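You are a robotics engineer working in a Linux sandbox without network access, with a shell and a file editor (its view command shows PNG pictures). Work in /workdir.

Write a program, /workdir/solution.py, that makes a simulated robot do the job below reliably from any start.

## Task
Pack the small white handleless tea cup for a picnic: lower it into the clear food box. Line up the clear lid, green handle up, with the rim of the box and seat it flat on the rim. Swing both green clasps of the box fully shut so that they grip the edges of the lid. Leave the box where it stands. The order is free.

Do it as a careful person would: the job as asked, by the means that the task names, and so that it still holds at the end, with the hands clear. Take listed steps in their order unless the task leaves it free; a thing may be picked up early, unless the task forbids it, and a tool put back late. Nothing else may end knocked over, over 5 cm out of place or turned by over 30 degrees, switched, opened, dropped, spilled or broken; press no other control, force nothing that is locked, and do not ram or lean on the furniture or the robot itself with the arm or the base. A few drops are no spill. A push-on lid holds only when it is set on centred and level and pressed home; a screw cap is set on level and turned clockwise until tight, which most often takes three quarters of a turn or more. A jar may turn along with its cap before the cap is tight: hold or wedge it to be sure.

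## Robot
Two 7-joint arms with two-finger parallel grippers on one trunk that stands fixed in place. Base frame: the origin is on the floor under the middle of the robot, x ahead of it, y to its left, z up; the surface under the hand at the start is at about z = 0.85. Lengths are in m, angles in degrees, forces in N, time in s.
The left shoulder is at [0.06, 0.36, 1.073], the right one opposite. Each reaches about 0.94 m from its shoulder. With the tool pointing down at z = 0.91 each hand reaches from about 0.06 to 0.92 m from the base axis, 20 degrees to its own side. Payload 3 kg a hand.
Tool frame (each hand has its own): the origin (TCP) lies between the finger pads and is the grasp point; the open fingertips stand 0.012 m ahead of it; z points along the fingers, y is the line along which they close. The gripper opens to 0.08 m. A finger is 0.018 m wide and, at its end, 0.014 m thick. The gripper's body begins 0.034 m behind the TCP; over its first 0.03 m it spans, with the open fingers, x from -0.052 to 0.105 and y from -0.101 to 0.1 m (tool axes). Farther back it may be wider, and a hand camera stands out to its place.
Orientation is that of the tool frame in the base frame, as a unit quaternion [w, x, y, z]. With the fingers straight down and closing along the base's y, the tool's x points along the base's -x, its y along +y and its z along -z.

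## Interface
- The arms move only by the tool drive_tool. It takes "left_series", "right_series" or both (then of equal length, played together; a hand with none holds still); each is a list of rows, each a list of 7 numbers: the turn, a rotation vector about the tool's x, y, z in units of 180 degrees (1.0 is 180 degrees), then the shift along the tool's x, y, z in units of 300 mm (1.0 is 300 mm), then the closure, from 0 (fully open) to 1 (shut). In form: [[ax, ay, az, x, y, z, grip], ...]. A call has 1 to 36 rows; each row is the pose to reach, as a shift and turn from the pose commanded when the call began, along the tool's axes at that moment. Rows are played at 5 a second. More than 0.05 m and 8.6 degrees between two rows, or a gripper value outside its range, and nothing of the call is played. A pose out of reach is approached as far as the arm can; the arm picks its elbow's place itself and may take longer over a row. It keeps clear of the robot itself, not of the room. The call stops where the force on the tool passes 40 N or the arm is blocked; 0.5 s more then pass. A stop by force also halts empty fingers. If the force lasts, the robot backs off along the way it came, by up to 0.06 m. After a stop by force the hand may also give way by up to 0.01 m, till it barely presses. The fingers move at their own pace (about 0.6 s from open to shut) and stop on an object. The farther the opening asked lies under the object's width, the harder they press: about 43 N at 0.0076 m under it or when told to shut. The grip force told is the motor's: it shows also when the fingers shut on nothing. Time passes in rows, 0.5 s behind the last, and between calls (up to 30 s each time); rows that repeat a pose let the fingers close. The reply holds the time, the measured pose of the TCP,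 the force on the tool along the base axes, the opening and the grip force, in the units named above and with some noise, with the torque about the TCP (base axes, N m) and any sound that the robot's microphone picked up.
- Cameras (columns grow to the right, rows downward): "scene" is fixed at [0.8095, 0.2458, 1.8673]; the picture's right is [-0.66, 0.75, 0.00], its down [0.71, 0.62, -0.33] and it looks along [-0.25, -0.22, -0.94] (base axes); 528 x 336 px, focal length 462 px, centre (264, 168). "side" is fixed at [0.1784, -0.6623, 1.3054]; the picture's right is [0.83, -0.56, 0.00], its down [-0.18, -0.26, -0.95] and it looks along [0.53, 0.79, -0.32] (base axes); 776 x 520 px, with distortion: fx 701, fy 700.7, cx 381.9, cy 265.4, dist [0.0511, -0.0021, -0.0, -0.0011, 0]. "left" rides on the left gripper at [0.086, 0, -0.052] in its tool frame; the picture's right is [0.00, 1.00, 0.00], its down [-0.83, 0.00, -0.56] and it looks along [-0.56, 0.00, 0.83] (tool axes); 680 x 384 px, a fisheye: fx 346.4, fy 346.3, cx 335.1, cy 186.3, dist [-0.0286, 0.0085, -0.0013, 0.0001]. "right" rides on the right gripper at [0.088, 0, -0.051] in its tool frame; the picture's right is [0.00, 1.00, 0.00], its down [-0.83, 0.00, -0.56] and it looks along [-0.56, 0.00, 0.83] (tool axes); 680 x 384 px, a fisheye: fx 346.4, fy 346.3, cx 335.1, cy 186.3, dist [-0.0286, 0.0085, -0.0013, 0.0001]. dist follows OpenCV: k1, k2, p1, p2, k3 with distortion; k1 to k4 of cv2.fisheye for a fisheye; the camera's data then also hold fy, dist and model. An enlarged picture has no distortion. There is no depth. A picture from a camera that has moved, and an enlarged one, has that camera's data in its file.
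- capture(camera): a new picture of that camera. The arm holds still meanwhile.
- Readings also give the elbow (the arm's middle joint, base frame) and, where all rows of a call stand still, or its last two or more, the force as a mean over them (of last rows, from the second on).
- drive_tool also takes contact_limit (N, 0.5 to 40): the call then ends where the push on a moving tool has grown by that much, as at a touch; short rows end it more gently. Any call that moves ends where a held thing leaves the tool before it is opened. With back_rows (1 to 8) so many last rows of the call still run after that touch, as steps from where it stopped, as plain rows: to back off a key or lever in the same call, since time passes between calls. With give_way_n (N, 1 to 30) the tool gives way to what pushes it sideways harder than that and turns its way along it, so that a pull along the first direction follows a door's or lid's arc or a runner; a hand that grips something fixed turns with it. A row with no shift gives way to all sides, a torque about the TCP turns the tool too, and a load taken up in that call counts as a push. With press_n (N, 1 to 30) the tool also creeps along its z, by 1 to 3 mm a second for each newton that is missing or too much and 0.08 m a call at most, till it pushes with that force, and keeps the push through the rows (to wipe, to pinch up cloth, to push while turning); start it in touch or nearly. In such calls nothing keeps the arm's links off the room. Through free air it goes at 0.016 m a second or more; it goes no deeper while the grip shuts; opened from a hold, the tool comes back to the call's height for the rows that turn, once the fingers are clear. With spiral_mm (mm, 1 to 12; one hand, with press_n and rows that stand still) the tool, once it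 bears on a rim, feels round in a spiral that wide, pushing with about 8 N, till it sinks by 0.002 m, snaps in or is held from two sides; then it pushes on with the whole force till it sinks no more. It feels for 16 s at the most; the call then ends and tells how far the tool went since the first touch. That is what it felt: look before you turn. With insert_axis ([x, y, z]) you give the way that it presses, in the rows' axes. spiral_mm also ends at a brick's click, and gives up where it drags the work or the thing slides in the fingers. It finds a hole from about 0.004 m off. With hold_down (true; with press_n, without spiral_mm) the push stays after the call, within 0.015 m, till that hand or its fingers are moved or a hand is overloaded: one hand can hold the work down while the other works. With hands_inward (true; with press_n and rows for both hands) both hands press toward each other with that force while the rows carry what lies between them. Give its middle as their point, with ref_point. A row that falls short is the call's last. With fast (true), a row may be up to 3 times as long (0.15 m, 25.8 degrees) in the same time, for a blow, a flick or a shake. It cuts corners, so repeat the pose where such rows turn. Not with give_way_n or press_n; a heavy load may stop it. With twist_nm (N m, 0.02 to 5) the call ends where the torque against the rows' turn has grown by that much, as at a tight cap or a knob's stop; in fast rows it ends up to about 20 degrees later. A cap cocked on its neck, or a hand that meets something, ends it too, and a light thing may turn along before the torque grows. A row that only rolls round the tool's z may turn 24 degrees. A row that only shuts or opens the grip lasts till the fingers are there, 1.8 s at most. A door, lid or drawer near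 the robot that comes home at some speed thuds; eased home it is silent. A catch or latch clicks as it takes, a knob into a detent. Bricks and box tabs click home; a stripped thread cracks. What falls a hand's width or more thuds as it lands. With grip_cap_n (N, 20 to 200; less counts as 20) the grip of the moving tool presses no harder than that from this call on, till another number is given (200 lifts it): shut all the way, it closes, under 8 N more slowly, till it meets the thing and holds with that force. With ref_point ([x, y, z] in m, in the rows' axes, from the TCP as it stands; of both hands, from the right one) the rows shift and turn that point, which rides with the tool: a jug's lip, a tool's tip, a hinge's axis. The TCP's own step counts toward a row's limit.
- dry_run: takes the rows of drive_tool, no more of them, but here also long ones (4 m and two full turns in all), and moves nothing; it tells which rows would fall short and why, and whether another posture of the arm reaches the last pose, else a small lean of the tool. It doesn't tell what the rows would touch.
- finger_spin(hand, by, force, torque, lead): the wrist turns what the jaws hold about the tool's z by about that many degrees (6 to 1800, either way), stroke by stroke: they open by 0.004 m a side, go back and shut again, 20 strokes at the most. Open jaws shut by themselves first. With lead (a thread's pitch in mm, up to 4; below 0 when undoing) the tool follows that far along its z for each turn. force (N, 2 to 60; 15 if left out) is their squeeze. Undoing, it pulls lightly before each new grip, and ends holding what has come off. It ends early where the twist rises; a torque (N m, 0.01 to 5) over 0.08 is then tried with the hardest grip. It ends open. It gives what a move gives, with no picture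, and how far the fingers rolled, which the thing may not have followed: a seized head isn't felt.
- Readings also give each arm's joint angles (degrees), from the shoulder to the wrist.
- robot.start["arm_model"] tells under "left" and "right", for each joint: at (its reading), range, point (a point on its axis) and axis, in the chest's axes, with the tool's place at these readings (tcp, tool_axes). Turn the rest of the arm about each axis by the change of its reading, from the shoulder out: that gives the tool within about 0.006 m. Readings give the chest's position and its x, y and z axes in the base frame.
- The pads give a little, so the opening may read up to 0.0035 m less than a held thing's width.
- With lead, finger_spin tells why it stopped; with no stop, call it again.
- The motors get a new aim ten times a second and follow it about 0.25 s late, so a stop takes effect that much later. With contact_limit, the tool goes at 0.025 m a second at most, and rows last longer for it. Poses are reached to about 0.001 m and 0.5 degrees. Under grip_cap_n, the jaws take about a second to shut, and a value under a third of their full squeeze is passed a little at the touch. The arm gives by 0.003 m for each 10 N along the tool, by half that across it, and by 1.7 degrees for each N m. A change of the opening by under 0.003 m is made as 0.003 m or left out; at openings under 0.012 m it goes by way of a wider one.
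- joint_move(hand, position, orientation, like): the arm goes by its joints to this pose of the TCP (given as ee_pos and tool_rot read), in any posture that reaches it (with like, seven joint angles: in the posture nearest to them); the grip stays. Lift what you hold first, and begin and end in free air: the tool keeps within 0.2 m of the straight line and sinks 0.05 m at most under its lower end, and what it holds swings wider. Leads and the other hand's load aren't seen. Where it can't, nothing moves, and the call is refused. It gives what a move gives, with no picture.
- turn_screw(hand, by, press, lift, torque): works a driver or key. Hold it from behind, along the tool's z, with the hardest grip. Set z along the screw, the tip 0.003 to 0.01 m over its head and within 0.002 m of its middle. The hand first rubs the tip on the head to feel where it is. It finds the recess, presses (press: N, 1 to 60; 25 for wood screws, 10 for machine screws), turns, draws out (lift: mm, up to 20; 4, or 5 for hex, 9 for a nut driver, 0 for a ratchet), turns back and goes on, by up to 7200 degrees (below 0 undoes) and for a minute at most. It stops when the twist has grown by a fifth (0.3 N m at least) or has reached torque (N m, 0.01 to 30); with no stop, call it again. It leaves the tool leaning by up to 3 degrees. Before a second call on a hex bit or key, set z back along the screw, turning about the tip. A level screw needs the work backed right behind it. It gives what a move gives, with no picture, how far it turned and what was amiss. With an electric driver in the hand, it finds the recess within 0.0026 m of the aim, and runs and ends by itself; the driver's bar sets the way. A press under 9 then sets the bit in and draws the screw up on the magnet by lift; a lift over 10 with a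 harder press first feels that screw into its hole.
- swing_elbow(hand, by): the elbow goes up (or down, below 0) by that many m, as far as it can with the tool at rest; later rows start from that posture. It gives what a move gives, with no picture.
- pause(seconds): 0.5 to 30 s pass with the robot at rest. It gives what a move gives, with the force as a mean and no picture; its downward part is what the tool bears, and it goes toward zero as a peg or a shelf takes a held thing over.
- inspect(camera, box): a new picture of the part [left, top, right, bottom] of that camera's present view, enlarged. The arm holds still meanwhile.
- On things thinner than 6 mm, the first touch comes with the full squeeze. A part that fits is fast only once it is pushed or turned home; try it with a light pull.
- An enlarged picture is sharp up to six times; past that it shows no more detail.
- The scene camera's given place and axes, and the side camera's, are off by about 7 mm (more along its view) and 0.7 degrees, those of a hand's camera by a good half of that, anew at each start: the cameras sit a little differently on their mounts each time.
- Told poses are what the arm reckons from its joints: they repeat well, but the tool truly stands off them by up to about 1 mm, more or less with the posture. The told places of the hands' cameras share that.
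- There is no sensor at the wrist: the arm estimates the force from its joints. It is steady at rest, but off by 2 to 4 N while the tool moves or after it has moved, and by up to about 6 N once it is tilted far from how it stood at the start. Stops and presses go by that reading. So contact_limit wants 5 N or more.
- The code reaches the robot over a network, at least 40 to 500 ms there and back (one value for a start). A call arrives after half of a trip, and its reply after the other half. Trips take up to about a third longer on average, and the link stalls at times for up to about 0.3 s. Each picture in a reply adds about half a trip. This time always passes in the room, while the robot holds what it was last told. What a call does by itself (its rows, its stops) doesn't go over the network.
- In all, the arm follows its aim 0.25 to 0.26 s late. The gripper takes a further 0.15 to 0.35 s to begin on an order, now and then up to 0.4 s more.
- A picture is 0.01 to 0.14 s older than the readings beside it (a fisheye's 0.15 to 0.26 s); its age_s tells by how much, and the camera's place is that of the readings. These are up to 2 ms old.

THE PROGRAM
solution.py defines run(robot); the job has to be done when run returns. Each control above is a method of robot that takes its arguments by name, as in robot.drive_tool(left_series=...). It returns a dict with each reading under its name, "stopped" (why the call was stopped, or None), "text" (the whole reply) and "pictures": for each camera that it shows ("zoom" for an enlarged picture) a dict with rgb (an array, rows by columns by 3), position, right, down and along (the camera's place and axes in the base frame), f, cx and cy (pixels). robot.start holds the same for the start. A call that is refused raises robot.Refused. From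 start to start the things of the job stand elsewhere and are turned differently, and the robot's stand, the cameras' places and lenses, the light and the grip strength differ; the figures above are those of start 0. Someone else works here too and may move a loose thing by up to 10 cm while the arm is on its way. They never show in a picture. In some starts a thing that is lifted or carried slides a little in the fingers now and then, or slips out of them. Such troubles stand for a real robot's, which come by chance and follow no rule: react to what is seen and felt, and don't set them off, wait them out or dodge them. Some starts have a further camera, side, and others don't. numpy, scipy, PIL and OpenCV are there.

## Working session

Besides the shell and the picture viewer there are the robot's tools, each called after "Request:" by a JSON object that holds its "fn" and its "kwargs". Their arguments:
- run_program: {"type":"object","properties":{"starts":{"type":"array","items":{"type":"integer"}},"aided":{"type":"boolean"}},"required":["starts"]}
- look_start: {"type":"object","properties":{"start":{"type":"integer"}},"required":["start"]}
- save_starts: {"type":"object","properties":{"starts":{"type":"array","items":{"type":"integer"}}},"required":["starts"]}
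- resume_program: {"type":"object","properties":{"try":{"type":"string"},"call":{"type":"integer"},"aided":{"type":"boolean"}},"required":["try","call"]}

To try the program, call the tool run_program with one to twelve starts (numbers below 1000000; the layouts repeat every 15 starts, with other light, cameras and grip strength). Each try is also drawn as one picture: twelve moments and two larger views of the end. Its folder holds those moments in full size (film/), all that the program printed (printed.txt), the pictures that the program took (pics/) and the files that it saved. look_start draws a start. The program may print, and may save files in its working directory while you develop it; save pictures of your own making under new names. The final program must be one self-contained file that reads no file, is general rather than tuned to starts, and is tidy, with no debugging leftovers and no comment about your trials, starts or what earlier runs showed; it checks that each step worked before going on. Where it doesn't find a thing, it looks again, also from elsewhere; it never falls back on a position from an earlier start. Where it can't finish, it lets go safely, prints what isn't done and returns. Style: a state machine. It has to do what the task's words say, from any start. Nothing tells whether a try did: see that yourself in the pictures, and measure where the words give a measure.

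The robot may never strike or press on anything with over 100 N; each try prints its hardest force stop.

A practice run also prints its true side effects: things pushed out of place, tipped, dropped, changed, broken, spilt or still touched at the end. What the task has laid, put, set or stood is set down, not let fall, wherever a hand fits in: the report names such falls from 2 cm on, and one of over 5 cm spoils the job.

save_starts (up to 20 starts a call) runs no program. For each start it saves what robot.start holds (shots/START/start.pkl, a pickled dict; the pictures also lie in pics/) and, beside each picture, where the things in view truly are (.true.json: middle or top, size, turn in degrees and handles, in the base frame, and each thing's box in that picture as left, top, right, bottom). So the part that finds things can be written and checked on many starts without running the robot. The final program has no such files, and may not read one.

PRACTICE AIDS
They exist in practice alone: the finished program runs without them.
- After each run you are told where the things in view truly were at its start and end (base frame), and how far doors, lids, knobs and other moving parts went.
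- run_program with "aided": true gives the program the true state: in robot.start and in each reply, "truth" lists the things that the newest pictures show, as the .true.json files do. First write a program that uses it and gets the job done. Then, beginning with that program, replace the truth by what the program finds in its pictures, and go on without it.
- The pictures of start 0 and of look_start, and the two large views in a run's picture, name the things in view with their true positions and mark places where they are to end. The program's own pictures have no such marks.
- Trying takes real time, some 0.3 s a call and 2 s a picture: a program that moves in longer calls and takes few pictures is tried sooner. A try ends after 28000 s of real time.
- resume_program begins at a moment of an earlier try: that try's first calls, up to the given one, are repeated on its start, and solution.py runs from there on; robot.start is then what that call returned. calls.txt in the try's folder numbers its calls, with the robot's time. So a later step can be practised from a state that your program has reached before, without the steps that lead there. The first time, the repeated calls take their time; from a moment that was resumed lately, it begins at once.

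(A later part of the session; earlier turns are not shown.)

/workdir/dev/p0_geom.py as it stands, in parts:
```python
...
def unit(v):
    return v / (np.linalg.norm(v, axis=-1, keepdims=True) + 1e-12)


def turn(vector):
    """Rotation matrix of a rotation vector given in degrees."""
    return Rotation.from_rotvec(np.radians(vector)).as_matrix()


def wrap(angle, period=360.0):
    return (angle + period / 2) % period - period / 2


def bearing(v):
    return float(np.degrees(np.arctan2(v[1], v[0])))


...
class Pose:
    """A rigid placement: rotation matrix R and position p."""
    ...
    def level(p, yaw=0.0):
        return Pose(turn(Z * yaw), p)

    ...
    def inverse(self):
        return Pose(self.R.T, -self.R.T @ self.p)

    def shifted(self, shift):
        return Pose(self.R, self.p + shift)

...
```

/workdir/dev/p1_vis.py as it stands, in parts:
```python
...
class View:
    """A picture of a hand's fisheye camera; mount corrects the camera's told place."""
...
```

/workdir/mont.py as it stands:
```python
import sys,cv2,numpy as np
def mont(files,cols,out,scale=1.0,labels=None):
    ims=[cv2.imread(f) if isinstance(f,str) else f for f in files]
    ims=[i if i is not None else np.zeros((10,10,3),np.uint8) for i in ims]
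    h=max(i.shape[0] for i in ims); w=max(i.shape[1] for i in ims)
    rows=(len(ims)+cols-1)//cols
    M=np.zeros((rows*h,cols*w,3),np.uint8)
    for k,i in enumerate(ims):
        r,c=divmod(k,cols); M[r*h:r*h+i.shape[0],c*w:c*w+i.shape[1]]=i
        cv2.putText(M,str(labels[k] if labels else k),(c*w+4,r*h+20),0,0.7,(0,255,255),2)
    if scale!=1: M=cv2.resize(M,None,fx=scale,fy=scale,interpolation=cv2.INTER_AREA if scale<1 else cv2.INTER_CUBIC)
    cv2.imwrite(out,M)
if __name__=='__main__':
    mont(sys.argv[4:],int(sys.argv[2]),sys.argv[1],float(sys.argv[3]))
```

```bash
cd /workdir; cat > dev/p3_hand.py <<'E'


# ---------------------------------------------------------------- hands

DOWN = np.diag([-1.0, 1.0, -1.0])


def pointing(p, yaw, pitch=0.0, roll=0.0):
    """A tool pose with the fingers down and the camera looking towards yaw; pitch raises the camera."""
    return Pose(turn(Z * yaw) @ DOWN @ turn(Y * pitch) @ turn(X * roll), p)


def watching(target, distance, yaw, pitch=0.0, roll=0.0):
    """The tool pose whose camera has the target in the middle of its picture."""
    pose = pointing(target, yaw, pitch, roll)
    return pose.shifted(-pose.R @ (CAMERA_PLACE + distance * CAMERA_AXIS))


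class Hand:
    def __init__(self, robot, name):
        self.robot, self.name = robot, name
        self.side = 1 if name == "left" else -1
        self.shoulder = SHOULDER * [1, self.side, 1]
        self.mount = Pose.level(np.zeros(3))
        self.calibrated = False
        self.read(robot.start)
        self.pose, self.opening = self.measured, self.width

    def read(self, reply):
        w, x, y, z = reply[self.name + "_tool_rot"]
        self.measured = Pose(Rotation.from_quat([x, y, z, w]).as_matrix(), reply[self.name + "_ee_pos"])
        self.width = reply[self.name + "_gripper_width"]
        self.reply = reply

    def settle(self):
        self.read(self.robot.pause(seconds=0.5))
        self.pose = self.measured

    def look(self):
        self.settle()
        return View(self.robot.capture(camera=self.name)["pictures"][self.name], self.mount)

    def wrist_turn(self, pose):
        """How far the wrist is from the middle of its range, and that middle as a yaw."""
        middle = bearing(pose.p - self.shoulder) - 45 * self.side
        _, _, z, w = Rotation.from_matrix(pose.R @ DOWN).as_quat()
        return wrap(np.degrees(2 * np.arctan2(z, w)) - middle), middle

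    def spare_reach(self, pose):
        wrist = pose(-Z * WRIST_LENGTH) - self.shoulder
        along = wrist @ pose.R[:, 2]
        return ARM_LENGTH - np.hypot(along, np.sqrt(wrist @ wrist - along ** 2) - WRIST_OFFSET)

    def drawn_in(self, pose):
        """The pose, moved level towards the shoulder as far as needed to be in easy reach."""
        inward = unit((self.shoulder - pose.p) * [1, 1, 0])
        for _ in range(60):
            if self.spare_reach(pose) > 0.012:
                break
            pose = pose.shifted(0.005 * inward)
        return pose

    def between(self, start, end, step, angle=8.0):
        """Poses from start to end, with the wrist turning through the middle of its range."""
        ends = []
        for pose in (start, end):
            yaw = sum(self.wrist_turn(pose))
            lean = Rotation.from_matrix(turn(-Z * yaw) @ pose.R @ DOWN).as_rotvec(degrees=True)
            ends.append(np.r_[pose.p, lean[:2], yaw])
        change = ends[1] - ends[0]
        count = int(max(np.linalg.norm(change[:3]) / step, np.linalg.norm(change[3:]) / angle)) + 1
        return [Pose(turn(Z * v[5]) @ turn([v[3], v[4], 0]) @ DOWN, v[:3])
                for v in np.linspace(*ends, count + 1)[1:]]

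    def rows(self, poses):
        steps = [self.pose.inverse() @ pose for pose in poses]
        closure = float(np.clip(1 - self.opening / FULL_OPENING, 0, 1))
        return {self.name + "_series": [[*(Rotation.from_matrix(s.R).as_rotvec() / np.pi).tolist(),
                                         *(s.p / 0.3).tolist(), closure] for s in steps]}

    def follow(self, poses, **options):
        """Plays the poses; returns why the arm stopped early, or None."""
        for first in range(0, len(poses), 21):
            part = poses[first:first + 21]
            self.read(self.robot.drive_tool(**self.rows(part), **options))
            if self.reply["stopped"]:
                self.pose = self.measured
                return self.reply["stopped"]
            self.pose = part[-1]
        return None

    def move(self, pose, step=0.03, **options):
        return self.follow(self.between(self.pose, pose, step), **options)

    def grip(self, opening, **options):
        self.opening = opening
        self.follow([self.pose], **options)
E
cat > dev/e7.py <<'E'
import pickle
def things(rep,name): return [t for t in rep['truth'] if t['name']==name]
def run(robot):
    L,R=Hand(robot,'left'),Hand(robot,'right'); log=[]; known={}
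    def upd(rep):
        for t in rep['truth']: known[t['name']]=t
    upd(robot.start)
    def tp(name):
        t=known[name]; return Pose.level([*t['centre'][:2],t['foot_top_z'][0]],t['yaw']+90)
    def snap(h,tag):
        cmd=h.pose; m0=h.measured
        h.settle(); r=robot.capture(camera=h.name); upd(r)
        print(tag,h.name,'lag',np.round((m0.p-cmd.p)*1e3,1),'settled',np.round((h.pose.p-cmd.p)*1e3,1),np.round(np.degrees(Rotation.from_matrix(h.pose.R@cmd.R.T).as_rotvec()),2),'spare',round(h.spare_reach(cmd),3),'w',h.width,h.reply[h.name+'_ft_force'])
        log.append(dict(h=h.name,tag=tag,c=r['pictures'][h.name],R=h.pose.R,p=h.pose.p,w=h.width,truth=r['truth']))
    def mv(h,p,*a,**k):
        s=h.move(p,*a,**k)
        if s: print('STOP',s)
    def calib(h):
        B=tp('clear food box')(Z*0.08); az=bearing(B-h.shoulder)
        for dy,pitch,roll in ((-60,0,0),(-20,-25,0),(20,12,0),(60,0,0)):
            mv(h,h.drawn_in(watching(B,0.23,az+dy*h.side,pitch,roll)),0.04); snap(h,'cal')
    def near(a,c): return c+wrap(a-c,180)
    for h in (L,R):
        mv(h,pointing([0.46,0.24*h.side,1.2],0),0.04); snap(h,'survey')
    mv(R,pointing([0.42,-0.42,1.2],0),0.04)
    calib(L)
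    C=tp('small tea cup').p; B=tp('clear food box')
    y=near(bearing(C-B.p)+90,-40)
    mv(L,pointing(C+Z*0.2,y)); snap(L,'cup_high')
    C=tp('small tea cup').p
    mv(L,pointing(C+Z*0.12,y)); snap(L,'cup_hover')
    C=tp('small tea cup').p
    y=bearing(C-B.p)
    mv(L,pointing(C+Z*0.12,y)); mv(L,pointing(C+Z*0.062,y),0.005,contact_limit=8); snap(L,'cup_at')
    L.grip(0,grip_cap_n=25); snap(L,'cup_grip')
    mv(L,pointing(C+Z*0.17,y),0.02); snap(L,'cup_lift')
    y=near(B.yaw+90,-40)
    mv(L,pointing(B.p+Z*0.17,y)); snap(L,'cup_over')
    mv(L,pointing(B.p+Z*0.075,y),0.02); mv(L,pointing(B.p+Z*0.055,y),0.002,contact_limit=5); snap(L,'cup_touch')
    L.grip(0.08); mv(L,pointing(B.p+Z*0.17,y)); snap(L,'cup_done')
    mv(L,pointing([0.42,0.45,1.2],0),0.04)
    calib(R)
    D=tp('clear box lid'); y=near(D.yaw,60)
    mv(R,pointing(D.p+Z*0.19,y),0.04); snap(R,'lid_high')
    D=tp('clear box lid'); y=near(D.yaw,y); R.opening=0.04
    mv(R,pointing(D.p+Z*0.1,y)); snap(R,'lid_hover')
    D=tp('clear box lid'); y=near(D.yaw,y)
    mv(R,pointing(D.p+Z*0.1,y));mv(R,pointing(D.p+Z*0.034,y),0.005,contact_limit=8); snap(R,'lid_at')
    R.grip(0); snap(R,'lid_grip')
    mv(R,pointing(D.p+Z*0.16,y),0.02); snap(R,'lid_lift')
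    B=tp('clear food box'); y=near(B.yaw,70)
    mv(R,pointing(B.p+Z*0.16,y)); snap(R,'lid_over48')
    mv(R,pointing(B.p+Z*0.137,y)); snap(R,'lid_over25')
    mv(R,pointing(B.p+Z*0.122,y)); snap(R,'lid_over10')
    mv(R,pointing(B.p+Z*0.104,y),0.001,contact_limit=6); snap(R,'lid_touch'); print(R.pose.p)
    R.grip(0.04); snap(R,'lid_open')
    mv(R,pointing(B.p+Z*0.2,y)); snap(R,'closed')
    mv(R,R.drawn_in(watching(B(Z*0.08),0.2,y-60))); snap(R,'closed')
    mv(R,pointing([0.42,-0.42,1.2],0),0.04)
    for y in (B.yaw,B.yaw+90):
        mv(L,L.drawn_in(watching(B(Z*0.08),0.2,near(y,-50),10)),0.04); snap(L,'closed')
    pickle.dump(log,open('log.pkl','wb'))
E
cat > dev/c_tmp.py <<'E'
HALF_LENGTH,HALF_WIDTH,CORNER=0.084,0.062,0.018
SHOULDER=np.array([0.06,0.36,1.073]); ARM_LENGTH,WRIST_LENGTH,WRIST_OFFSET=0.715,0.207,0.088
CAMERA_PLACE,CAMERA_AXIS=np.array([0.087,0,-0.052]),np.array([-0.56,0,0.83]); FULL_OPENING=0.08
E
cat dev/p0_geom.py dev/c_tmp.py dev/p1_vis.py dev/p3_hand.py dev/e7.py > solution.py
```

```text
(no output)
```

Request:
{"fn": "run_program", "kwargs": {"starts": [0,2,5,6,10,13], "aided": true}}

```text
start 0: the program ran to its end; ended at 145 s after 103 calls; force stops 0; side effects: none; picture: runs/012_start0/film.png
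truly, at the start (base frame, m): small tea cup middle [0.676, 0.275, 0.885], turned 34.0 degrees; clear food box middle [0.642, 0.108, 0.891], turned 165.0 degrees; clear box lid middle [0.685, -0.167, 0.869], turned -177.0 degrees; clear box top [0.642, 0.108, 0.933], turned 165.0 degrees; green box clasp middle [0.615, 0.009, 0.913], turned to 100.0 degrees (shut 0.0, open 150.0); green box clasp middle [0.669, 0.207, 0.913], turned to 100.0 degrees (shut 0.0, open 150.0); lunch plate middle [0.9, -0.02, 0.862], turned -90.0 degrees
truly, at the end (base frame, m): small tea cup middle [0.642, 0.108, 0.889], turned -44.0 degrees; clear food box middle [0.642, 0.108, 0.891], turned 165.0 degrees; clear box lid middle [0.642, 0.108, 0.947], turned 165.0 degrees; clear box top [0.642, 0.108, 0.933], turned 165.0 degrees; green box clasp middle [0.615, 0.009, 0.913], turned to 100.1 degrees (shut 0.0, open 150.0); green box clasp middle [0.669, 0.207, 0.913], turned to 100.1 degrees (shut 0.0, open 150.0); mug middle [0.86, 0.18, 0.897], turned 110.0 degrees; lunch plate middle [0.9, -0.02, 0.862], turned -90.0 degrees; teaspoon middle [0.94, 0.24, 0.857], turned -5.0 degrees; tumbler middle [1.0, 0.17, 0.896], turned -90.0 degrees; plastic board middle [0.87, 0.43, 0.855], turned -88.0 degrees; lid middle [1.035, 0.29, 0.949], turned -70.0 degrees; top drawer unit drawer middle [0.823, -0.14, 0.726], slid to 0.0 (shut 0.0, open 0.663)
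truly, parts that move: green box clasp turns from 0 (shut) to 150 (open) degrees: 100 at the start, 100 to 100.1 on the way, 100.1 at the end; green box clasp turns from 0 (shut) to 150 (open) degrees: 100 at the start, 100 to 100.1 on the way, 100.1 at the end; kettle switch turns from 0 (shut) to 14 (open) degrees: 0 at the start, 0 to 0 on the way, 0 at the end; top drawer unit drawer slides from 0 (shut) to 663 (open) mm: 0 at the start, 0 to 0 on the way, 0 at the end; second drawer unit drawer slides from 0 (shut) to 663 (open) mm: 0 at the start, 0 to 0 on the way, 0 at the end
 lies on the row's line, as far along as the tool got
cup_touch left lag [0. 0. 0.] settled [0. 0. 0.] [0. 0. 0.] spare 0.166 w 0.0615 [-1.1, -1.6, 0.0]
cup_done left lag [ 0.1  0.1 -0.3] settled [ 0.  -0.2 -0.1] [-0.23  0.03 -0.51] spare 0.147 w 0.08 [-0.3, -1.5, -0.8]
cal right lag [ 0.9 -0.6 -0.1] settled [ 0.7 -0.8  0.4] [ 0.    0.   -0.04] spare 0.045 w 0.08 [-0.3, 1.8, -0.5]
cal right lag [ 0.1 -0.1  0.4] settled [0.  0.1 0.1] [-0.11  0.15 -0.04] spare 0.205 w 0.08 [0.2, 1.2, 0.0]
cal right lag [ 0.1 -0.3 -0.5] settled [ 0.3 -0.3 -0.2] [0.13 0.01 0.05] spare 0.014 w 0.08 [-1.2, 0.5, 0.5]
cal right lag [0.8 0.4 0.6] settled [0.3 0.8 0.4] [ 0.02  0.11 -0.23] spare 0.045 w 0.08 [-0.4, 1.7, -1.4]
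lid_high right lag [0.1 0.4 0.4] settled [ 0.1 -0.1  0.1] [ 0.25 -0.07 -0.  ] spare 0.123 w 0.08 [-0.5, 1.1, -0.7]
lid_hover right lag [ 0.5 -0.6  0.9] settled [ 0.9 -0.5  0.8] [-0.32 -0.17 -0.  ] spare 0.143 w 0.04 [-0.5, 0.6, 0.7]
lid_at right lag [ 0.   0.3 -0.2] settled [ 0.1  0.3 -0.1] [ 0.07  0.25 -0.  ] spare 0.149 w 0.04 [1.2, 0.5, -0.5]
lid_grip right lag [-0.1 -0.1 -0.1] settled [-0.1  0.  -0.1] [0. 0. 0.] spare 0.148 w 0.0056 [1.4, 0.4, -0.5]
lid_lift right lag [-0.8 -0.4 -0.4] settled [-0.7 -0.3 -0.2] [-0.24 -0.25 -0.  ] spare 0.131 w 0.0056 [0.5, 1.1, -0.8]
lid_over48 right lag [-0.3 -0.4  1.1] settled [-0.7  0.1  1. ] [ 0.14 -0.18  0.21] spare 0.041 w 0.0056 [-1.2, 0.2, 0.2]
lid_over25 right lag [ 0.  -0.4 -0.5] settled [-0.3 -0.2 -0.2] [ 0.14 -0.18  0.21] spare 0.045 w 0.0056 [-0.4, 0.9, 0.6]
lid_over10 right lag [-0.2  0.   0.1] settled [-0.1 -0.1 -0.2] [-0.21  0.27 -0.27] spare 0.048 w 0.0056 [-0.2, -0.4, -1.2]
STOP stopped in row 15 (right hand): the force on the tool changed by as much as was asked; the commanded pose now lies on the row's line, as far along as the tool got
lid_touch right lag [0. 0. 0.] settled [0. 0. 0.] [0. 0. 0.] spare 0.049 w 0.0056 [-1.3, -0.8, 0.3]
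[0.6421 0.1083 0.9616]
lid_open right lag [0.1 0.  0. ] settled [0. 0. 0.] [0. 0. 0.] spare 0.049 w 0.0396 [-1.2, -0.6, 0.0]
closed right lag [ 0.5  0.1 -0.5] settled [ 0.5  0.1 -0.4] [0.25 0.05 0.21] spare 0.031 w 0.0396 [-0.5, 2.3, -1.6]
closed right lag [-0.5  0.2  0.3] settled [-0.5  0.1  0.1] [-0.07 -0.36  0.06] spare 0.055 w 0.0396 [-0.6, 0.9, -0.7]
closed left lag [ 0.2 -0.1  0.7] settled [0.1 0.  0.6] [ 0.1  -0.37  0.37] spare 0.135 w 0.08 [-0.4, -0.8, 0.7]
closed left lag [ 0.6 -0.1 -0.3] settled [ 0.4 -0.2 -0.1] [0.08 0.05 0.  ] spare 0.105 w 0.08 [-0.6, -0.8, 0.2]

start 2: the program ran to its end; ended at 158 s after 103 calls; force stops 0; side effects: none; picture: runs/012_start2/film.png
truly, at the start (base frame, m): small tea cup middle [0.58, 0.189, 0.885], turned 139.0 degrees; clear food box middle [0.603, 0.021, 0.891], turned -163.0 degrees; clear box lid middle [0.669, -0.186, 0.869], turned -171.0 degrees; clear box top [0.603, 0.021, 0.933], turned -163.0 degrees; green box clasp middle [0.633, -0.077, 0.913], turned to 100.0 degrees (shut 0.0, open 150.0); green box clasp middle [0.573, 0.119, 0.913], turned to 100.0 degrees (shut 0.0, open 150.0)
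truly, at the end (base frame, m): small tea cup middle [0.604, 0.021, 0.889], turned 58.0 degrees; clear food box middle [0.603, 0.021, 0.891], turned -163.0 degrees; clear box lid middle [0.604, 0.021, 0.947], turned -163.0 degrees; clear box top [0.603, 0.021, 0.933], turned -163.0 degrees; green box clasp middle [0.633, -0.077, 0.913], turned to 100.1 degrees (shut 0.0, open 150.0); green box clasp middle [0.573, 0.119, 0.913], turned to 100.1 degrees (shut 0.0, open 150.0); mug middle [0.86, 0.13, 0.897], turned 110.0 degrees; lunch plate middle [0.9, -0.07, 0.862], turned -90.0 degrees; teaspoon middle [0.94, 0.19, 0.857], turned -5.0 degrees; top drawer unit drawer middle [0.823, -0.19, 0.726], slid to 0.0 (shut 0.0, open 0.663); tumbler middle [1.0, 0.12, 0.896], turned -90.0 degrees
truly, parts that move: green box clasp turns from 0 (shut) to 150 (open) degrees: 100 at the start, 100 to 100.1 on the way, 100.1 at the end; green box clasp turns from 0 (shut) to 150 (open) degrees: 100 at the start, 100 to 100 on the way, 100 at the end; top drawer unit drawer slides from 0 (shut) to 663 (open) mm: 0 at the start, 0 to 0 on the way, 0 at the end; second drawer unit drawer slides from 0 (shut) to 663 (open) mm: 0 at the start, 0 to 0 on the way, 0 at the end; green box clasp turns from 0 (shut) to 150 (open) degrees: 100 at the start, 100 to 100 on the way, 100 at the end; green box clasp turns from 0 (shut) to 150 (open) degrees: 100 at the start, 100 to 100.1 on the way, 100.1 at the end
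he row's line, as far along as the tool got
cup_touch left lag [0. 0. 0.] settled [0. 0. 0.] [0. 0. 0.] spare 0.161 w 0.0601 [-1.3, 0.0, 0.5]
cup_done left lag [-0.3 -0.3  0.2] settled [-0.4 -0.5 -0.2] [-0.15  0.21  0.25] spare 0.142 w 0.08 [-0.6, -0.1, -1.2]
cal right lag [-0.4 -0.7  0.4] settled [-0.4 -0.7  0.5] [-0.16 -0.01  0.13] spare 0.124 w 0.08 [-1.9, 0.7, -0.7]
cal right lag [0.  0.7 0.1] settled [ 0.   0.7 -0. ] [ 0.38  0.1  -0.23] spare 0.285 w 0.08 [1.6, -0.3, 0.8]
cal right lag [ 0.1  1.1 -0.2] settled [ 0.2  1.2 -0.7] [-0.22 -0.22  0.22] spare 0.07 w 0.08 [1.2, 2.5, 1.1]
cal right lag [ 0.1 -0.7  0.1] settled [-0.2  0.2  0.2] [0.   0.   0.12] spare 0.124 w 0.08 [1.1, 0.9, -0.1]
lid_high right lag [-1.2 -1.2 -0.2] settled [-1.3 -0.8  0. ] [-0.01  0.16 -0.24] spare 0.143 w 0.08 [0.1, 1.0, 0.6]
lid_hover right lag [-0.5  0.  -0.3] settled [-0.4 -0.1 -0.3] [-0.16 -0.01  0.01] spare 0.163 w 0.0399 [0.7, 1.9, 1.3]
lid_at right lag [1.1 0.5 0. ] settled [1.1 0.6 0.1] [-0.16 -0.01  0.01] spare 0.169 w 0.0399 [0.8, 0.5, 1.8]
lid_grip right lag [-0.1  0.  -0.1] settled [ 0.   0.  -0.1] [0. 0. 0.] spare 0.168 w 0.0057 [0.8, 0.4, 1.7]
lid_lift right lag [-0.6 -1.2  0.2] settled [-0.4 -1.1  0. ] [0.4  0.11 0.01] spare 0.151 w 0.0057 [-2.3, 1.4, 0.6]
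lid_over48 right lag [ 0.9 -0.4 -0.8] settled [ 0.3  0.5 -0.5] [-0.09  0.07 -0.01] spare 0.122 w 0.0055 [1.1, -0.8, 1.1]
lid_over25 right lag [ 0.1 -0.7  0.2] settled [ 0.1 -0.5  0.1] [-0.09  0.07 -0.01] spare 0.127 w 0.0055 [1.8, 1.5, -1.7]
lid_over10 right lag [-0.1 -0.6 -0.4] settled [-0.1 -0.3 -0.3] [ 0.05 -0.32 -0.01] spare 0.13 w 0.0055 [1.1, 0.9, 1.2]
STOP stopped in row 13 (right hand): the force on the tool changed by as much as was asked; the commanded pose now lies on the row's line, as far along as the tool got
lid_touch right lag [0. 0. 0.] settled [0.1 0.  0. ] [0. 0. 0.] spare 0.133 w 0.0055 [0.1, 0.4, 0.1]
[0.6031 0.0211 0.9648]
lid_open right lag [0.1 0.  0. ] settled [0.1 0.  0.1] [-0.07  0.48  0.  ] spare 0.133 w 0.0395 [0.6, 0.5, -0.5]
closed right lag [-0.2  0.3 -0.7] settled [-0.3  0.4 -0.4] [-0.16 -0.02 -0.01] spare 0.111 w 0.0395 [1.4, 0.5, 0.4]
closed right lag [-0.2 -0.   0.1] settled [-0.1 -0.2  0.1] [ 0.05 -0.11  0.03] spare 0.136 w 0.0395 [0.9, 2.1, 0.7]
closed left lag [ 1.2 -2.1  1.8] settled [ 1.3 -1.9  1.8] [ 0.03 -0.16 -0.2 ] spare 0.108 w 0.08 [-0.1, 0.6, -0.2]
closed left lag [-0.9  0.8 -0. ] settled [-0.8  0.7  0.2] [ 0.12 -0.12 -0.03] spare 0.111 w 0.08 [-0.3, -0.6, -0.3]

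start 5: the program ran to its end; ended at 131 s after 103 calls; force stops 0; side effects: none; picture: runs/012_start5/film.png
truly, at the start (base frame, m): small tea cup middle [0.73, 0.152, 0.885], turned -30.0 degrees; clear food box middle [0.616, -0.002, 0.891], turned 179.0 degrees; clear box lid middle [0.59, -0.241, 0.869], turned 38.0 degrees; clear box top [0.616, -0.002, 0.933], turned 179.0 degrees; green box clasp middle [0.614, -0.105, 0.913], turned to 100.0 degrees (shut 0.0, open 150.0); green box clasp middle [0.618, 0.101, 0.913], turned to 100.0 degrees (shut 0.0, open 150.0); mug middle [0.86, 0.13, 0.897], turned 110.0 degrees; plastic board middle [0.87, 0.38, 0.855], turned -88.0 degrees; lid middle [1.035, 0.24, 0.949], turned -70.0 degrees; teaspoon middle [0.94, 0.19, 0.857], turned -5.0 degrees
truly, at the end (base frame, m): small tea cup middle [0.616, -0.001, 0.889], turned -84.0 degrees; clear food box middle [0.616, -0.002, 0.891], turned 179.0 degrees; clear box lid middle [0.617, -0.001, 0.947], turned -1.0 degrees; clear box top [0.616, -0.002, 0.933], turned 179.0 degrees; green box clasp middle [0.614, -0.105, 0.913], turned to 100.1 degrees (shut 0.0, open 150.0); green box clasp middle [0.618, 0.101, 0.913], turned to 100.1 degrees (shut 0.0, open 150.0); mug middle [0.86, 0.13, 0.897], turned 110.0 degrees; lunch plate middle [0.9, -0.07, 0.862], turned -90.0 degrees; top drawer unit drawer middle [0.823, -0.19, 0.726], slid to 0.0 (shut 0.0, open 0.663); tumbler middle [1.0, 0.12, 0.896], turned -90.0 degrees; teaspoon middle [0.94, 0.19, 0.857], turned -5.0 degrees
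truly, parts that move: green box clasp turns from 0 (shut) to 150 (open) degrees: 100 at the start, 100 to 100 on the way, 100 at the end; green box clasp turns from 0 (shut) to 150 (open) degrees: 100 at the start, 100 to 100 on the way, 100 at the end; top drawer unit drawer slides from 0 (shut) to 663 (open) mm: 0 at the start, 0 to 0 on the way, 0 at the end; second drawer unit drawer slides from 0 (shut) to 663 (open) mm: 0 at the start, 0 to 0 on the way, 0 at the end; green box clasp turns from 0 (shut) to 150 (open) degrees: 100.1 at the start, 100.1 to 100.1 on the way, 100.1 at the end; green box clasp turns from 0 (shut) to 150 (open) degrees: 100.1 at the start, 100.1 to 100.1 on the way, 100.1 at the end
he tool got
cup_touch left lag [0. 0. 0.] settled [-0.1  0.   0. ] [0. 0. 0.] spare 0.137 w 0.061 [0.4, 0.2, -1.1]
cup_done left lag [-0.1 -0.3 -0.6] settled [ 0.  -0.5 -0.5] [ 0.    0.   -0.03] spare 0.119 w 0.08 [-0.8, 0.1, -0.2]
cal right lag [ 0.4 -0.9  1.9] settled [ 0.5 -0.9  1.7] [ 0.    0.   -0.02] spare 0.126 w 0.08 [1.0, -0.3, -1.0]
cal right lag [ 0.   1.  -1.5] settled [ 0.   1.  -1.4] [-0.18  0.    0.12] spare 0.287 w 0.08 [1.4, 4.0, -1.9]
cal right lag [ 0.3 -0.4  0.4] settled [ 0.2 -0.8  0.2] [ 0.21 -0.19  0.03] spare 0.072 w 0.08 [1.9, -0.6, -3.1]
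cal right lag [-0.2  0.5 -0.2] settled [-0.   0.5 -0.3] [ 0.17  0.2  -0.43] spare 0.126 w 0.08 [0.7, 0.4, -2.3]
lid_high right lag [ 1.1 -0.6  0.7] settled [ 1.2 -0.3  0.7] [-0.05 -0.1   0.2 ] spare 0.228 w 0.08 [2.3, 0.3, -1.9]
lid_hover right lag [-0.2  0.5  1.1] settled [-0.2  0.4  1.2] [-0.05 -0.1   0.2 ] spare 0.252 w 0.04 [1.4, 0.8, -1.9]
lid_at right lag [ 0.3 -0.2 -1. ] settled [ 0.3 -0.3 -0.7] [-0.    0.26 -0.31] spare 0.259 w 0.04 [2.0, 1.6, -2.3]
lid_grip right lag [ 0.   0.  -0.1] settled [ 0.   0.  -0.1] [ 0.15  0.05 -0.  ] spare 0.258 w 0.0056 [1.7, 1.3, -2.3]
lid_lift right lag [-1.  -0.1  0.4] settled [-0.9 -0.1  0.4] [ 0.   -0.26  0.2 ] spare 0.238 w 0.0054 [1.3, 0.6, -2.4]
lid_over48 right lag [ 1.4  0.4 -1. ] settled [ 1.   0.4 -1.1] [-0.16  0.16  0.19] spare 0.124 w 0.0054 [1.6, 0.2, -1.6]
lid_over25 right lag [-1.1 -0.3  0.8] settled [-0.7 -0.2 -0.1] [-0.16  0.16 -0.13] spare 0.129 w 0.0054 [0.1, 1.1, -2.0]
lid_over10 right lag [0.1 0.3 0.9] settled [0.  0.1 0. ] [ 0.24 -0.41 -0.13] spare 0.132 w 0.0054 [1.2, -0.3, -2.1]
STOP stopped in row 13 (right hand): the force on the tool changed by as much as was asked; the commanded pose now lies on the row's line, as far along as the tool got
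lid_touch right lag [0. 0. 0.] settled [0. 0. 0.] [0. 0. 0.] spare 0.133 w 0.0054 [-0.8, 0.3, -1.3]
[ 0.6167 -0.0018  0.9639]
lid_open right lag [-0.1  0.  -0.3] settled [ 0.   0.  -0.2] [-0.57  0.09  0.08] spare 0.133 w 0.0404 [-0.6, 0.4, -0.9]
closed right lag [-0.6 -0.8  0.1] settled [-0.7 -0.6 -0.1] [0.24 0.08 0.35] spare 0.113 w 0.0404 [1.3, 2.0, -2.4]
closed right lag [-0.2  0.2  0. ] settled [-0.   0.2  0. ] [ 0.11 -0.44 -0.29] spare 0.138 w 0.0404 [2.0, 0.0, -1.6]
closed left lag [-0.5  0.9 -0.8] settled [-0.6  0.9 -0.7] [0.38 0.06 0.27] spare 0.094 w 0.08 [0.0, -1.1, -1.3]
closed left lag [-0.3 -0.7 -0.4] settled [-0.3 -0.7 -0.2] [-0.2   0.1  -0.02] spare 0.083 w 0.08 [-1.2, 0.2, -0.4]

start 6: the program ran to its end; ended at 130 s after 103 calls; force stops 0; side effects: none; picture: runs/012_start6/film.png
truly, at the start (base frame, m): small tea cup middle [0.531, 0.29, 0.885], turned -38.0 degrees; clear food box middle [0.616, 0.077, 0.891], turned -140.0 degrees; clear box lid middle [0.526, -0.147, 0.869], turned -3.0 degrees; clear box top [0.616, 0.077, 0.933], turned -140.0 degrees; green box clasp middle [0.682, -0.002, 0.913], turned to 100.0 degrees (shut 0.0, open 150.0); green box clasp middle [0.55, 0.155, 0.913], turned to 100.0 degrees (shut 0.0, open 150.0); plastic board middle [0.82, 0.43, 0.855], turned -88.0 degrees; mug middle [0.81, 0.18, 0.897], turned 110.0 degrees; lunch plate middle [0.85, -0.02, 0.862], turned -90.0 degrees
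truly, at the end (base frame, m): small tea cup middle [0.617, 0.077, 0.889], turned -110.0 degrees; clear food box middle [0.616, 0.077, 0.891], turned -140.0 degrees; clear box lid middle [0.617, 0.077, 0.947], turned 40.0 degrees; clear box top [0.616, 0.077, 0.933], turned -140.0 degrees; green box clasp middle [0.682, -0.002, 0.913], turned to 100.1 degrees (shut 0.0, open 150.0); green box clasp middle [0.55, 0.155, 0.913], turned to 100.1 degrees (shut 0.0, open 150.0); mug middle [0.81, 0.18, 0.897], turned 110.0 degrees; lunch plate middle [0.85, -0.02, 0.862], turned -90.0 degrees; tumbler middle [0.95, 0.17, 0.896], turned -90.0 degrees; teaspoon middle [0.89, 0.24, 0.857], turned -5.0 degrees; top drawer unit drawer middle [0.773, -0.14, 0.726], slid to 0.0 (shut 0.0, open 0.663); lid middle [0.985, 0.29, 0.949], turned -70.0 degrees; wooden spoon middle [1.005, 0.0, 0.858], turned -87.0 degrees; plastic board middle [0.82, 0.43, 0.855], turned -88.0 degrees; emptied jam jar middle [0.985, 0.29, 0.901], turned -70.0 degrees
truly, parts that move: green box clasp turns from 0 (shut) to 150 (open) degrees: 100 at the start, 100 to 100.1 on the way, 100.1 at the end; green box clasp turns from 0 (shut) to 150 (open) degrees: 100 at the start, 100 to 100.1 on the way, 100.1 at the end; top drawer unit drawer slides from 0 (shut) to 663 (open) mm: 0 at the start, 0 to 0 on the way, 0 at the end; second drawer unit drawer slides from 0 (shut) to 663 (open) mm: 0 at the start, 0 to 0 on the way, 0 at the end
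e row's line, as far along as the tool got
cup_touch left lag [0. 0. 0.] settled [0. 0. 0.] [0. 0. 0.] spare 0.177 w 0.0614 [0.8, -0.6, 1.0]
cup_done left lag [-0.6 -0.4  0.5] settled [-0.4 -0.3 -0.4] [-0.18 -0.19 -0.12] spare 0.157 w 0.0794 [-0.4, 1.4, 0.0]
cal right lag [-0.9 -0.9  1.5] settled [-0.9 -0.9  1.3] [-0.06 -0.25 -0.3 ] spare 0.082 w 0.08 [2.1, -1.6, 1.2]
cal right lag [ 0.6  1.3 -1.3] settled [ 0.7  1.4 -1.3] [-0.    0.24  0.47] spare 0.243 w 0.08 [1.2, -1.7, 2.2]
cal right lag [-0.6 -0.4  1.1] settled [-0.3 -0.3  0.3] [-0.05 -0.15 -0.1 ] spare 0.028 w 0.08 [-0.4, -1.6, 0.1]
cal right lag [ 0.8  0.5 -0.5] settled [ 0. -0.  0.] [-0.09  0.13 -0.18] spare 0.082 w 0.08 [0.5, -1.2, -0.8]
lid_high right lag [ 1.2 -0.1 -1.3] settled [ 1.1  0.  -1.3] [ 0.32 -0.01  0.08] spare 0.256 w 0.08 [1.0, 0.2, 0.9]
lid_hover right lag [ 0.2 -0.3  0.3] settled [ 0.2 -0.4  0.4] [-0.25 -0.07  0.08] spare 0.282 w 0.04 [1.7, 0.4, 0.3]
lid_at right lag [ 0.   0.7 -0.3] settled [ 0.   0.7 -0.1] [0.33 0.15 0.08] spare 0.29 w 0.04 [0.2, -0.9, 0.4]
lid_grip right lag [ 0.   0.  -0.1] settled [ 0.   0.  -0.1] [0. 0. 0.] spare 0.29 w 0.0058 [0.2, -0.8, 0.3]
lid_lift right lag [-1.2 -0.1  0. ] settled [-0.8  0.2  0.1] [-0.09 -0.24  0.08] spare 0.267 w 0.0058 [0.5, -1.6, -0.3]
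lid_over48 right lag [ 1.  -0.6 -1. ] settled [ 1.  -0.4 -0.5] [-0.31  0.15 -0.16] spare 0.079 w 0.0058 [0.5, -1.2, 0.5]
lid_over25 right lag [-0.3 -0.1  0.3] settled [-0.3 -0.3  0. ] [ 0.31 -0.15 -0.16] spare 0.084 w 0.0058 [0.2, -1.3, 0.4]
lid_over10 right lag [0.2 0.5 0.3] settled [0.2 0.4 0.2] [-0.16  0.2   0.1 ] spare 0.087 w 0.0058 [0.9, -1.9, -0.5]
STOP stopped in row 13 (right hand): the force on the tool changed by as much as was asked; the commanded pose now lies on the row's line, as far along as the tool got
lid_touch right lag [0. 0. 0.] settled [0.1 0.  0. ] [0. 0. 0.] spare 0.087 w 0.0058 [0.2, -1.1, 1.5]
[0.6165 0.0775 0.9623]
lid_open right lag [ 0.   0.  -0.1] settled [ 0.   0.  -0.1] [0. 0. 0.] spare 0.087 w 0.0398 [0.4, -0.9, 1.6]
closed right lag [-1.1 -0.2 -0.3] settled [-1.  -0.2 -0.7] [ 0.21 -0.1  -0.31] spare 0.069 w 0.0398 [1.1, -0.9, 0.7]
closed right lag [ 0.1 -0.2  0.4] settled [ 0.2 -0.2  0.5] [-0.4  -0.42  0.05] spare 0.091 w 0.0398 [1.0, 0.0, 0.1]
closed left lag [-0.6 -0.1 -1.1] settled [-0.7  0.1 -1. ] [0.27 0.25 0.01] spare 0.118 w 0.0794 [-1.1, 0.2, -1.6]
closed left lag [-0.3  0.3 -0.1] settled [0.2 0.2 0.1] [ 0.35 -0.26  0.19] spare 0.163 w 0.0794 [-2.6, 1.0, 0.6]

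start 10: the program ran to its end; ended at 144 s after 103 calls; force stops 0; side effects: none; picture: runs/012_start10/film.png
truly, at the start (base frame, m): small tea cup middle [0.51, 0.259, 0.885], turned 66.0 degrees; clear food box middle [0.561, -0.029, 0.891], turned -179.0 degrees; clear box lid middle [0.635, -0.249, 0.869], turned -52.0 degrees; clear box top [0.561, -0.029, 0.933], turned -179.0 degrees; green box clasp middle [0.564, -0.132, 0.913], turned to 100.0 degrees (shut 0.0, open 150.0); green box clasp middle [0.558, 0.074, 0.913], turned to 100.0 degrees (shut 0.0, open 150.0); mug middle [0.81, 0.18, 0.897], turned 110.0 degrees; plastic board middle [0.82, 0.43, 0.855], turned -88.0 degrees; lid middle [0.985, 0.29, 0.949], turned -70.0 degrees; teaspoon middle [0.89, 0.24, 0.857], turned -5.0 degrees; tumbler middle [0.95, 0.17, 0.896], turned -90.0 degrees; emptied jam jar middle [0.985, 0.29, 0.901], turned -70.0 degrees
truly, at the end (base frame, m): small tea cup middle [0.561, -0.029, 0.889], turned -16.0 degrees; clear food box middle [0.561, -0.029, 0.891], turned -179.0 degrees; clear box lid middle [0.561, -0.029, 0.947], turned 1.0 degrees; clear box top [0.561, -0.029, 0.933], turned -179.0 degrees; green box clasp middle [0.563, -0.132, 0.913], turned to 100.1 degrees (shut 0.0, open 150.0); green box clasp middle [0.559, 0.074, 0.913], turned to 100.1 degrees (shut 0.0, open 150.0); lunch plate middle [0.85, -0.02, 0.862], turned -90.0 degrees; mug middle [0.81, 0.18, 0.897], turned 110.0 degrees; top drawer unit drawer middle [0.773, -0.14, 0.726], slid to 0.0 (shut 0.0, open 0.663)
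truly, parts that move: green box clasp turns from 0 (shut) to 150 (open) degrees: 100 at the start, 100 to 100 on the way, 100 at the end; green box clasp turns from 0 (shut) to 150 (open) degrees: 100 at the start, 100 to 100.1 on the way, 100.1 at the end; top drawer unit drawer slides from 0 (shut) to 663 (open) mm: 0 at the start, 0 to 0 on the way, 0 at the end; second drawer unit drawer slides from 0 (shut) to 663 (open) mm: 0 at the start, 0 to 0 on the way, 0 at the end; green box clasp turns from 0 (shut) to 150 (open) degrees: 100 at the start, 100 to 100 on the way, 100 at the end; green box clasp turns from 0 (shut) to 150 (open) degrees: 100 at the start, 100 to 100.1 on the way, 100.1 at the end
ool got
cup_touch left lag [0. 0. 0.] settled [-0.1 -0.1  0. ] [ 0.    0.   -0.11] spare 0.167 w 0.0597 [-0.1, -1.0, 1.4]
cup_done left lag [ 0.5  0.6 -0.2] settled [0.2 0.5 0.1] [-0.12  0.23  0.15] spare 0.147 w 0.0796 [0.6, -1.2, 0.3]
cal right lag [-0.6  0.8 -0.9] settled [-0.6  0.5  0.4] [0.08 0.08 0.03] spare 0.182 w 0.08 [0.5, -0.8, -0.7]
cal right lag [ 0.3  0.3 -0.5] settled [ 0.2  0.3 -0.5] [-0.2   0.07 -0.02] spare 0.345 w 0.08 [-0.6, -0.8, 0.9]
cal right lag [-0.2 -1.   0.7] settled [-0.4 -1.   0.5] [ 0.02  0.02 -0.06] spare 0.128 w 0.08 [-0.3, 0.2, -1.4]
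cal right lag [1.1 0.6 0.5] settled [1.1 0.7 0.4] [ 0.22 -0.05  0.06] spare 0.182 w 0.08 [-0.3, 0.4, 0.8]
lid_high right lag [ 0.  -0.3  0.4] settled [-0.1  0.   0.4] [-0.29 -0.22  0.17] spare 0.188 w 0.08 [1.3, -0.8, -1.7]
lid_hover right lag [-0.5  0.   0.7] settled [-0.6 -0.2 -0.1] [ 0.11  0.04 -0.3 ] spare 0.21 w 0.0401 [0.2, -0.3, -0.4]
lid_at right lag [-0.4  0.5 -0.1] settled [-0.3  0.5  0.1] [0.11 0.04 0.17] spare 0.217 w 0.0401 [1.3, -0.9, -0.8]
lid_grip right lag [ 0.   0.  -0.1] settled [ 0.   0.  -0.1] [0. 0. 0.] spare 0.217 w 0.0059 [1.2, -0.9, -0.8]
lid_lift right lag [ 0.7 -0.4  0. ] settled [ 0.7 -0.3  0.2] [0.11 0.04 0.17] spare 0.197 w 0.0059 [-0.2, -0.5, -2.3]
lid_over48 right lag [ 0.6  0.3 -1.3] settled [ 0.5  0.5 -1.1] [ 0.   -0.16 -0.03] spare 0.183 w 0.0059 [0.0, -0.8, -2.3]
lid_over25 right lag [-0.2 -0.2 -0.5] settled [-0.1 -0.1 -0.2] [-0.16 -0.   -0.03] spare 0.188 w 0.0059 [-0.3, -1.6, 0.0]
lid_over10 right lag [0.1 0.1 1. ] settled [0.2 0.  0.5] [-0.16 -0.   -0.03] spare 0.192 w 0.0059 [-0.1, -0.4, -0.2]
STOP stopped in row 13 (right hand): the force on the tool changed by as much as was asked; the commanded pose now lies on the row's line, as far along as the tool got
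lid_touch right lag [0. 0. 0.] settled [0. 0. 0.] [0. 0. 0.] spare 0.194 w 0.0059 [-0.8, -1.3, 0.3]
[ 0.5606 -0.0292  0.962 ]
lid_open right lag [ 0.1 -0.1 -0.1] settled [0.1 0.  0. ] [ 0.16  0.49 -0.  ] spare 0.194 w 0.0397 [-1.0, 0.2, 0.0]
closed right lag [-0.8 -0.1 -0.4] settled [-0.7 -0.1 -0.6] [ 0.32  0.   -0.03] spare 0.171 w 0.0397 [-0.6, -1.7, -0.1]
closed right lag [0.3 0.6 0.3] settled [ 0.2 -0.3  0.5] [-0.08 -0.14  0.21] spare 0.196 w 0.0397 [-0.4, -0.1, 0.2]
closed left lag [-0.1 -0.2  0.8] settled [-0.8 -0.7  0.2] [-0.01 -0.17 -0.04] spare 0.118 w 0.0796 [-0.4, -0.3, -1.0]
closed left lag [ 0.7  0.3 -0.5] settled [ 0.7  0.3 -0.3] [-0.15  0.1  -0.07] spare 0.113 w 0.0796 [0.8, -1.7, 0.2]

start 13: the program ran to its end; ended at 128 s after 103 calls; force stops 0; side effects: none; picture: runs/012_start13/film.png
truly, at the start (base frame, m): small tea cup middle [0.601, 0.332, 0.885], turned -130.0 degrees; clear food box middle [0.611, 0.042, 0.891], turned 116.0 degrees; clear box lid middle [0.629, -0.252, 0.869], turned -136.0 degrees; clear box top [0.611, 0.042, 0.933], turned 116.0 degrees; green box clasp middle [0.519, -0.003, 0.913], turned to 100.0 degrees (shut 0.0, open 150.0); green box clasp middle [0.703, 0.087, 0.913], turned to 100.0 degrees (shut 0.0, open 150.0); mug middle [0.86, 0.18, 0.897], turned 110.0 degrees
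truly, at the end (base frame, m): small tea cup middle [0.61, 0.043, 0.889], turned 74.0 degrees; clear food box middle [0.611, 0.042, 0.891], turned 116.0 degrees; clear box lid middle [0.61, 0.042, 0.947], turned 116.0 degrees; clear box top [0.611, 0.042, 0.933], turned 116.0 degrees; green box clasp middle [0.519, -0.003, 0.913], turned to 100.1 degrees (shut 0.0, open 150.0); green box clasp middle [0.703, 0.087, 0.913], turned to 100.1 degrees (shut 0.0, open 150.0); mug middle [0.86, 0.18, 0.897], turned 110.0 degrees; lunch plate middle [0.9, -0.02, 0.862], turned -90.0 degrees; top drawer unit drawer middle [0.823, -0.14, 0.726], slid to 0.0 (shut 0.0, open 0.663); tumbler middle [1.0, 0.17, 0.896], turned -90.0 degrees; teaspoon middle [0.94, 0.24, 0.857], turned -5.0 degrees
truly, parts that move: green box clasp turns from 0 (shut) to 150 (open) degrees: 100 at the start, 100 to 100.1 on the way, 100.1 at the end; green box clasp turns from 0 (shut) to 150 (open) degrees: 100 at the start, 100 to 100.1 on the way, 100.1 at the end; top drawer unit drawer slides from 0 (shut) to 663 (open) mm: 0 at the start, 0 to 0 on the way, 0 at the end; second drawer unit drawer slides from 0 (shut) to 663 (open) mm: 0 at the start, 0 to 0 on the way, 0 at the end
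ot
cup_touch left lag [0. 0. 0.] settled [0.  0.  0.1] [0. 0. 0.] spare 0.165 w 0.0599 [0.7, 0.9, 2.4]
cup_done left lag [0.7 0.2 0. ] settled [ 0.9  0.2 -0.3] [ 0.12  0.19 -0.01] spare 0.146 w 0.0799 [-0.1, 1.1, 0.8]
cal right lag [-0.7 -0.8 -0.1] settled [-0.6 -0.9 -0.4] [-0.09  0.24  0.05] spare 0.106 w 0.08 [-0.4, -1.0, -2.1]
cal right lag [ 0.4 -0.   0.4] settled [ 0.4 -0.  -0. ] [ 0.02 -0.11 -0.27] spare 0.267 w 0.08 [-1.7, -0.4, -1.6]
cal right lag [-1.1  0.3  0.3] settled [-0.9  0.1  0. ] [-0.11 -0.19  0.2 ] spare 0.052 w 0.08 [-0.5, -0.6, -1.1]
cal right lag [ 0.6 -0.4 -0.3] settled [ 0.4 -0.2  0. ] [ 0.25  0.06 -0.02] spare 0.106 w 0.08 [0.2, -1.5, -0.8]
lid_high right lag [-0.1  0.6  1.1] settled [0.1 0.1 1. ] [ 0.21 -0.09 -0.16] spare 0.194 w 0.08 [-1.1, 0.0, -2.1]
lid_hover right lag [-0.4 -0.7 -0.1] settled [-0.5 -0.7 -0.5] [-0.27  0.24  0.35] spare 0.217 w 0.04 [0.2, -1.7, -2.8]
lid_at right lag [-0.2  0.6  0.5] settled [-0.2  0.6  0.4] [ 0.15  0.06 -0.16] spare 0.224 w 0.04 [0.2, 0.4, -0.3]
lid_grip right lag [ 0.   0.  -0.2] settled [ 0.   0.  -0.2] [-0.13 -0.32 -0.  ] spare 0.223 w 0.0058 [-0.2, -1.1, -1.0]
lid_lift right lag [ 0.2 -0.3  0.1] settled [ 0.4 -0.2 -0.1] [ 0.2   0.17 -0.16] spare 0.203 w 0.0058 [-1.4, -0.5, -1.0]
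lid_over48 right lag [-0.4  0.2 -1.5] settled [-0.2 -0.2 -1.3] [ 0.14 -0.09  0.35] spare 0.104 w 0.0058 [0.3, -1.5, -1.9]
lid_over25 right lag [-0.2  0.2  1. ] settled [-0.2 -0.1  0.6] [-0.27  0.17 -0.12] spare 0.109 w 0.0058 [-0.2, -1.4, -0.8]
lid_over10 right lag [ 0.2 -0.4  0.4] settled [ 0.2  0.5 -0.2] [-0.03 -0.36 -0.12] spare 0.112 w 0.0058 [-0.2, -0.8, -1.4]
STOP stopped in row 15 (right hand): the force on the tool changed by as much as was asked; the commanded pose now lies on the row's line, as far along as the tool got
lid_touch right lag [0. 0. 0.] settled [0.1 0.  0. ] [0. 0. 0.] spare 0.113 w 0.0058 [-0.4, -0.8, -1.7]
[0.611  0.0423 0.9622]
lid_open right lag [0.  0.1 0. ] settled [0.  0.1 0. ] [0. 0. 0.] spare 0.113 w 0.0398 [-0.4, -0.7, -1.8]
closed right lag [-0.3 -0.1 -0.3] settled [-0.3  0.  -0.4] [ 0.11  0.03 -0.12] spare 0.093 w 0.0398 [-0.3, -0.8, -1.8]
closed right lag [ 0.  -0.3  0. ] settled [ 0.  -0.3  0.1] [-0.11  0.03  0.28] spare 0.103 w 0.0398 [-1.4, -0.7, -1.5]
closed left lag [ 0.6 -0.7 -0. ] settled [ 0.7  0.5 -0.6] [ 0.09 -0.09 -0.02] spare 0.119 w 0.0799 [-0.7, 0.9, 0.1]
closed left lag [ 0.2 -0.6 -0.5] settled [ 0.1 -0.6 -0.5] [0.02 0.27 0.12] spare 0.109 w 0.0799 [-0.6, 0.2, 1.4]
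```

```bash
cd /workdir; python3 - <<'E'
import pickle,cv2
from mont import mont
log=pickle.load(open('runs/012_start2/log.pkl','rb'))
print([(i,l['tag']) for i,l in enumerate(log)])
ims=[l['c']['rgb'][...,::-1].copy() for l in log]
mont([ims[i] for i in (0,1,6,7,8,10,11,12,13)],3,'/tmp/a.png',1.0)
mont([ims[i] for i in (18,19,20,22,23,25,26,28,30)],3,'/tmp/b.png',1.0)
E
```

```text
[(0, 'survey'), (1, 'survey'), (2, 'cal'), (3, 'cal'), (4, 'cal'), (5, 'cal'), (6, 'cup_high'), (7, 'cup_hover'), (8, 'cup_at'), (9, 'cup_grip'), (10, 'cup_lift'), (11, 'cup_over'), (12, 'cup_touch'), (13, 'cup_done'), (14, 'cal'), (15, 'cal'), (16, 'cal'), (17, 'cal'), (18, 'lid_high'), (19, 'lid_hover'), (20, 'lid_at'), (21, 'lid_grip'), (22, 'lid_lift'), (23, 'lid_over48'), (24, 'lid_over25'), (25, 'lid_over10'), (26, 'lid_touch'), (27, 'lid_open'), (28, 'closed'), (29, 'closed'), (30, 'closed'), (31, 'closed')]
```

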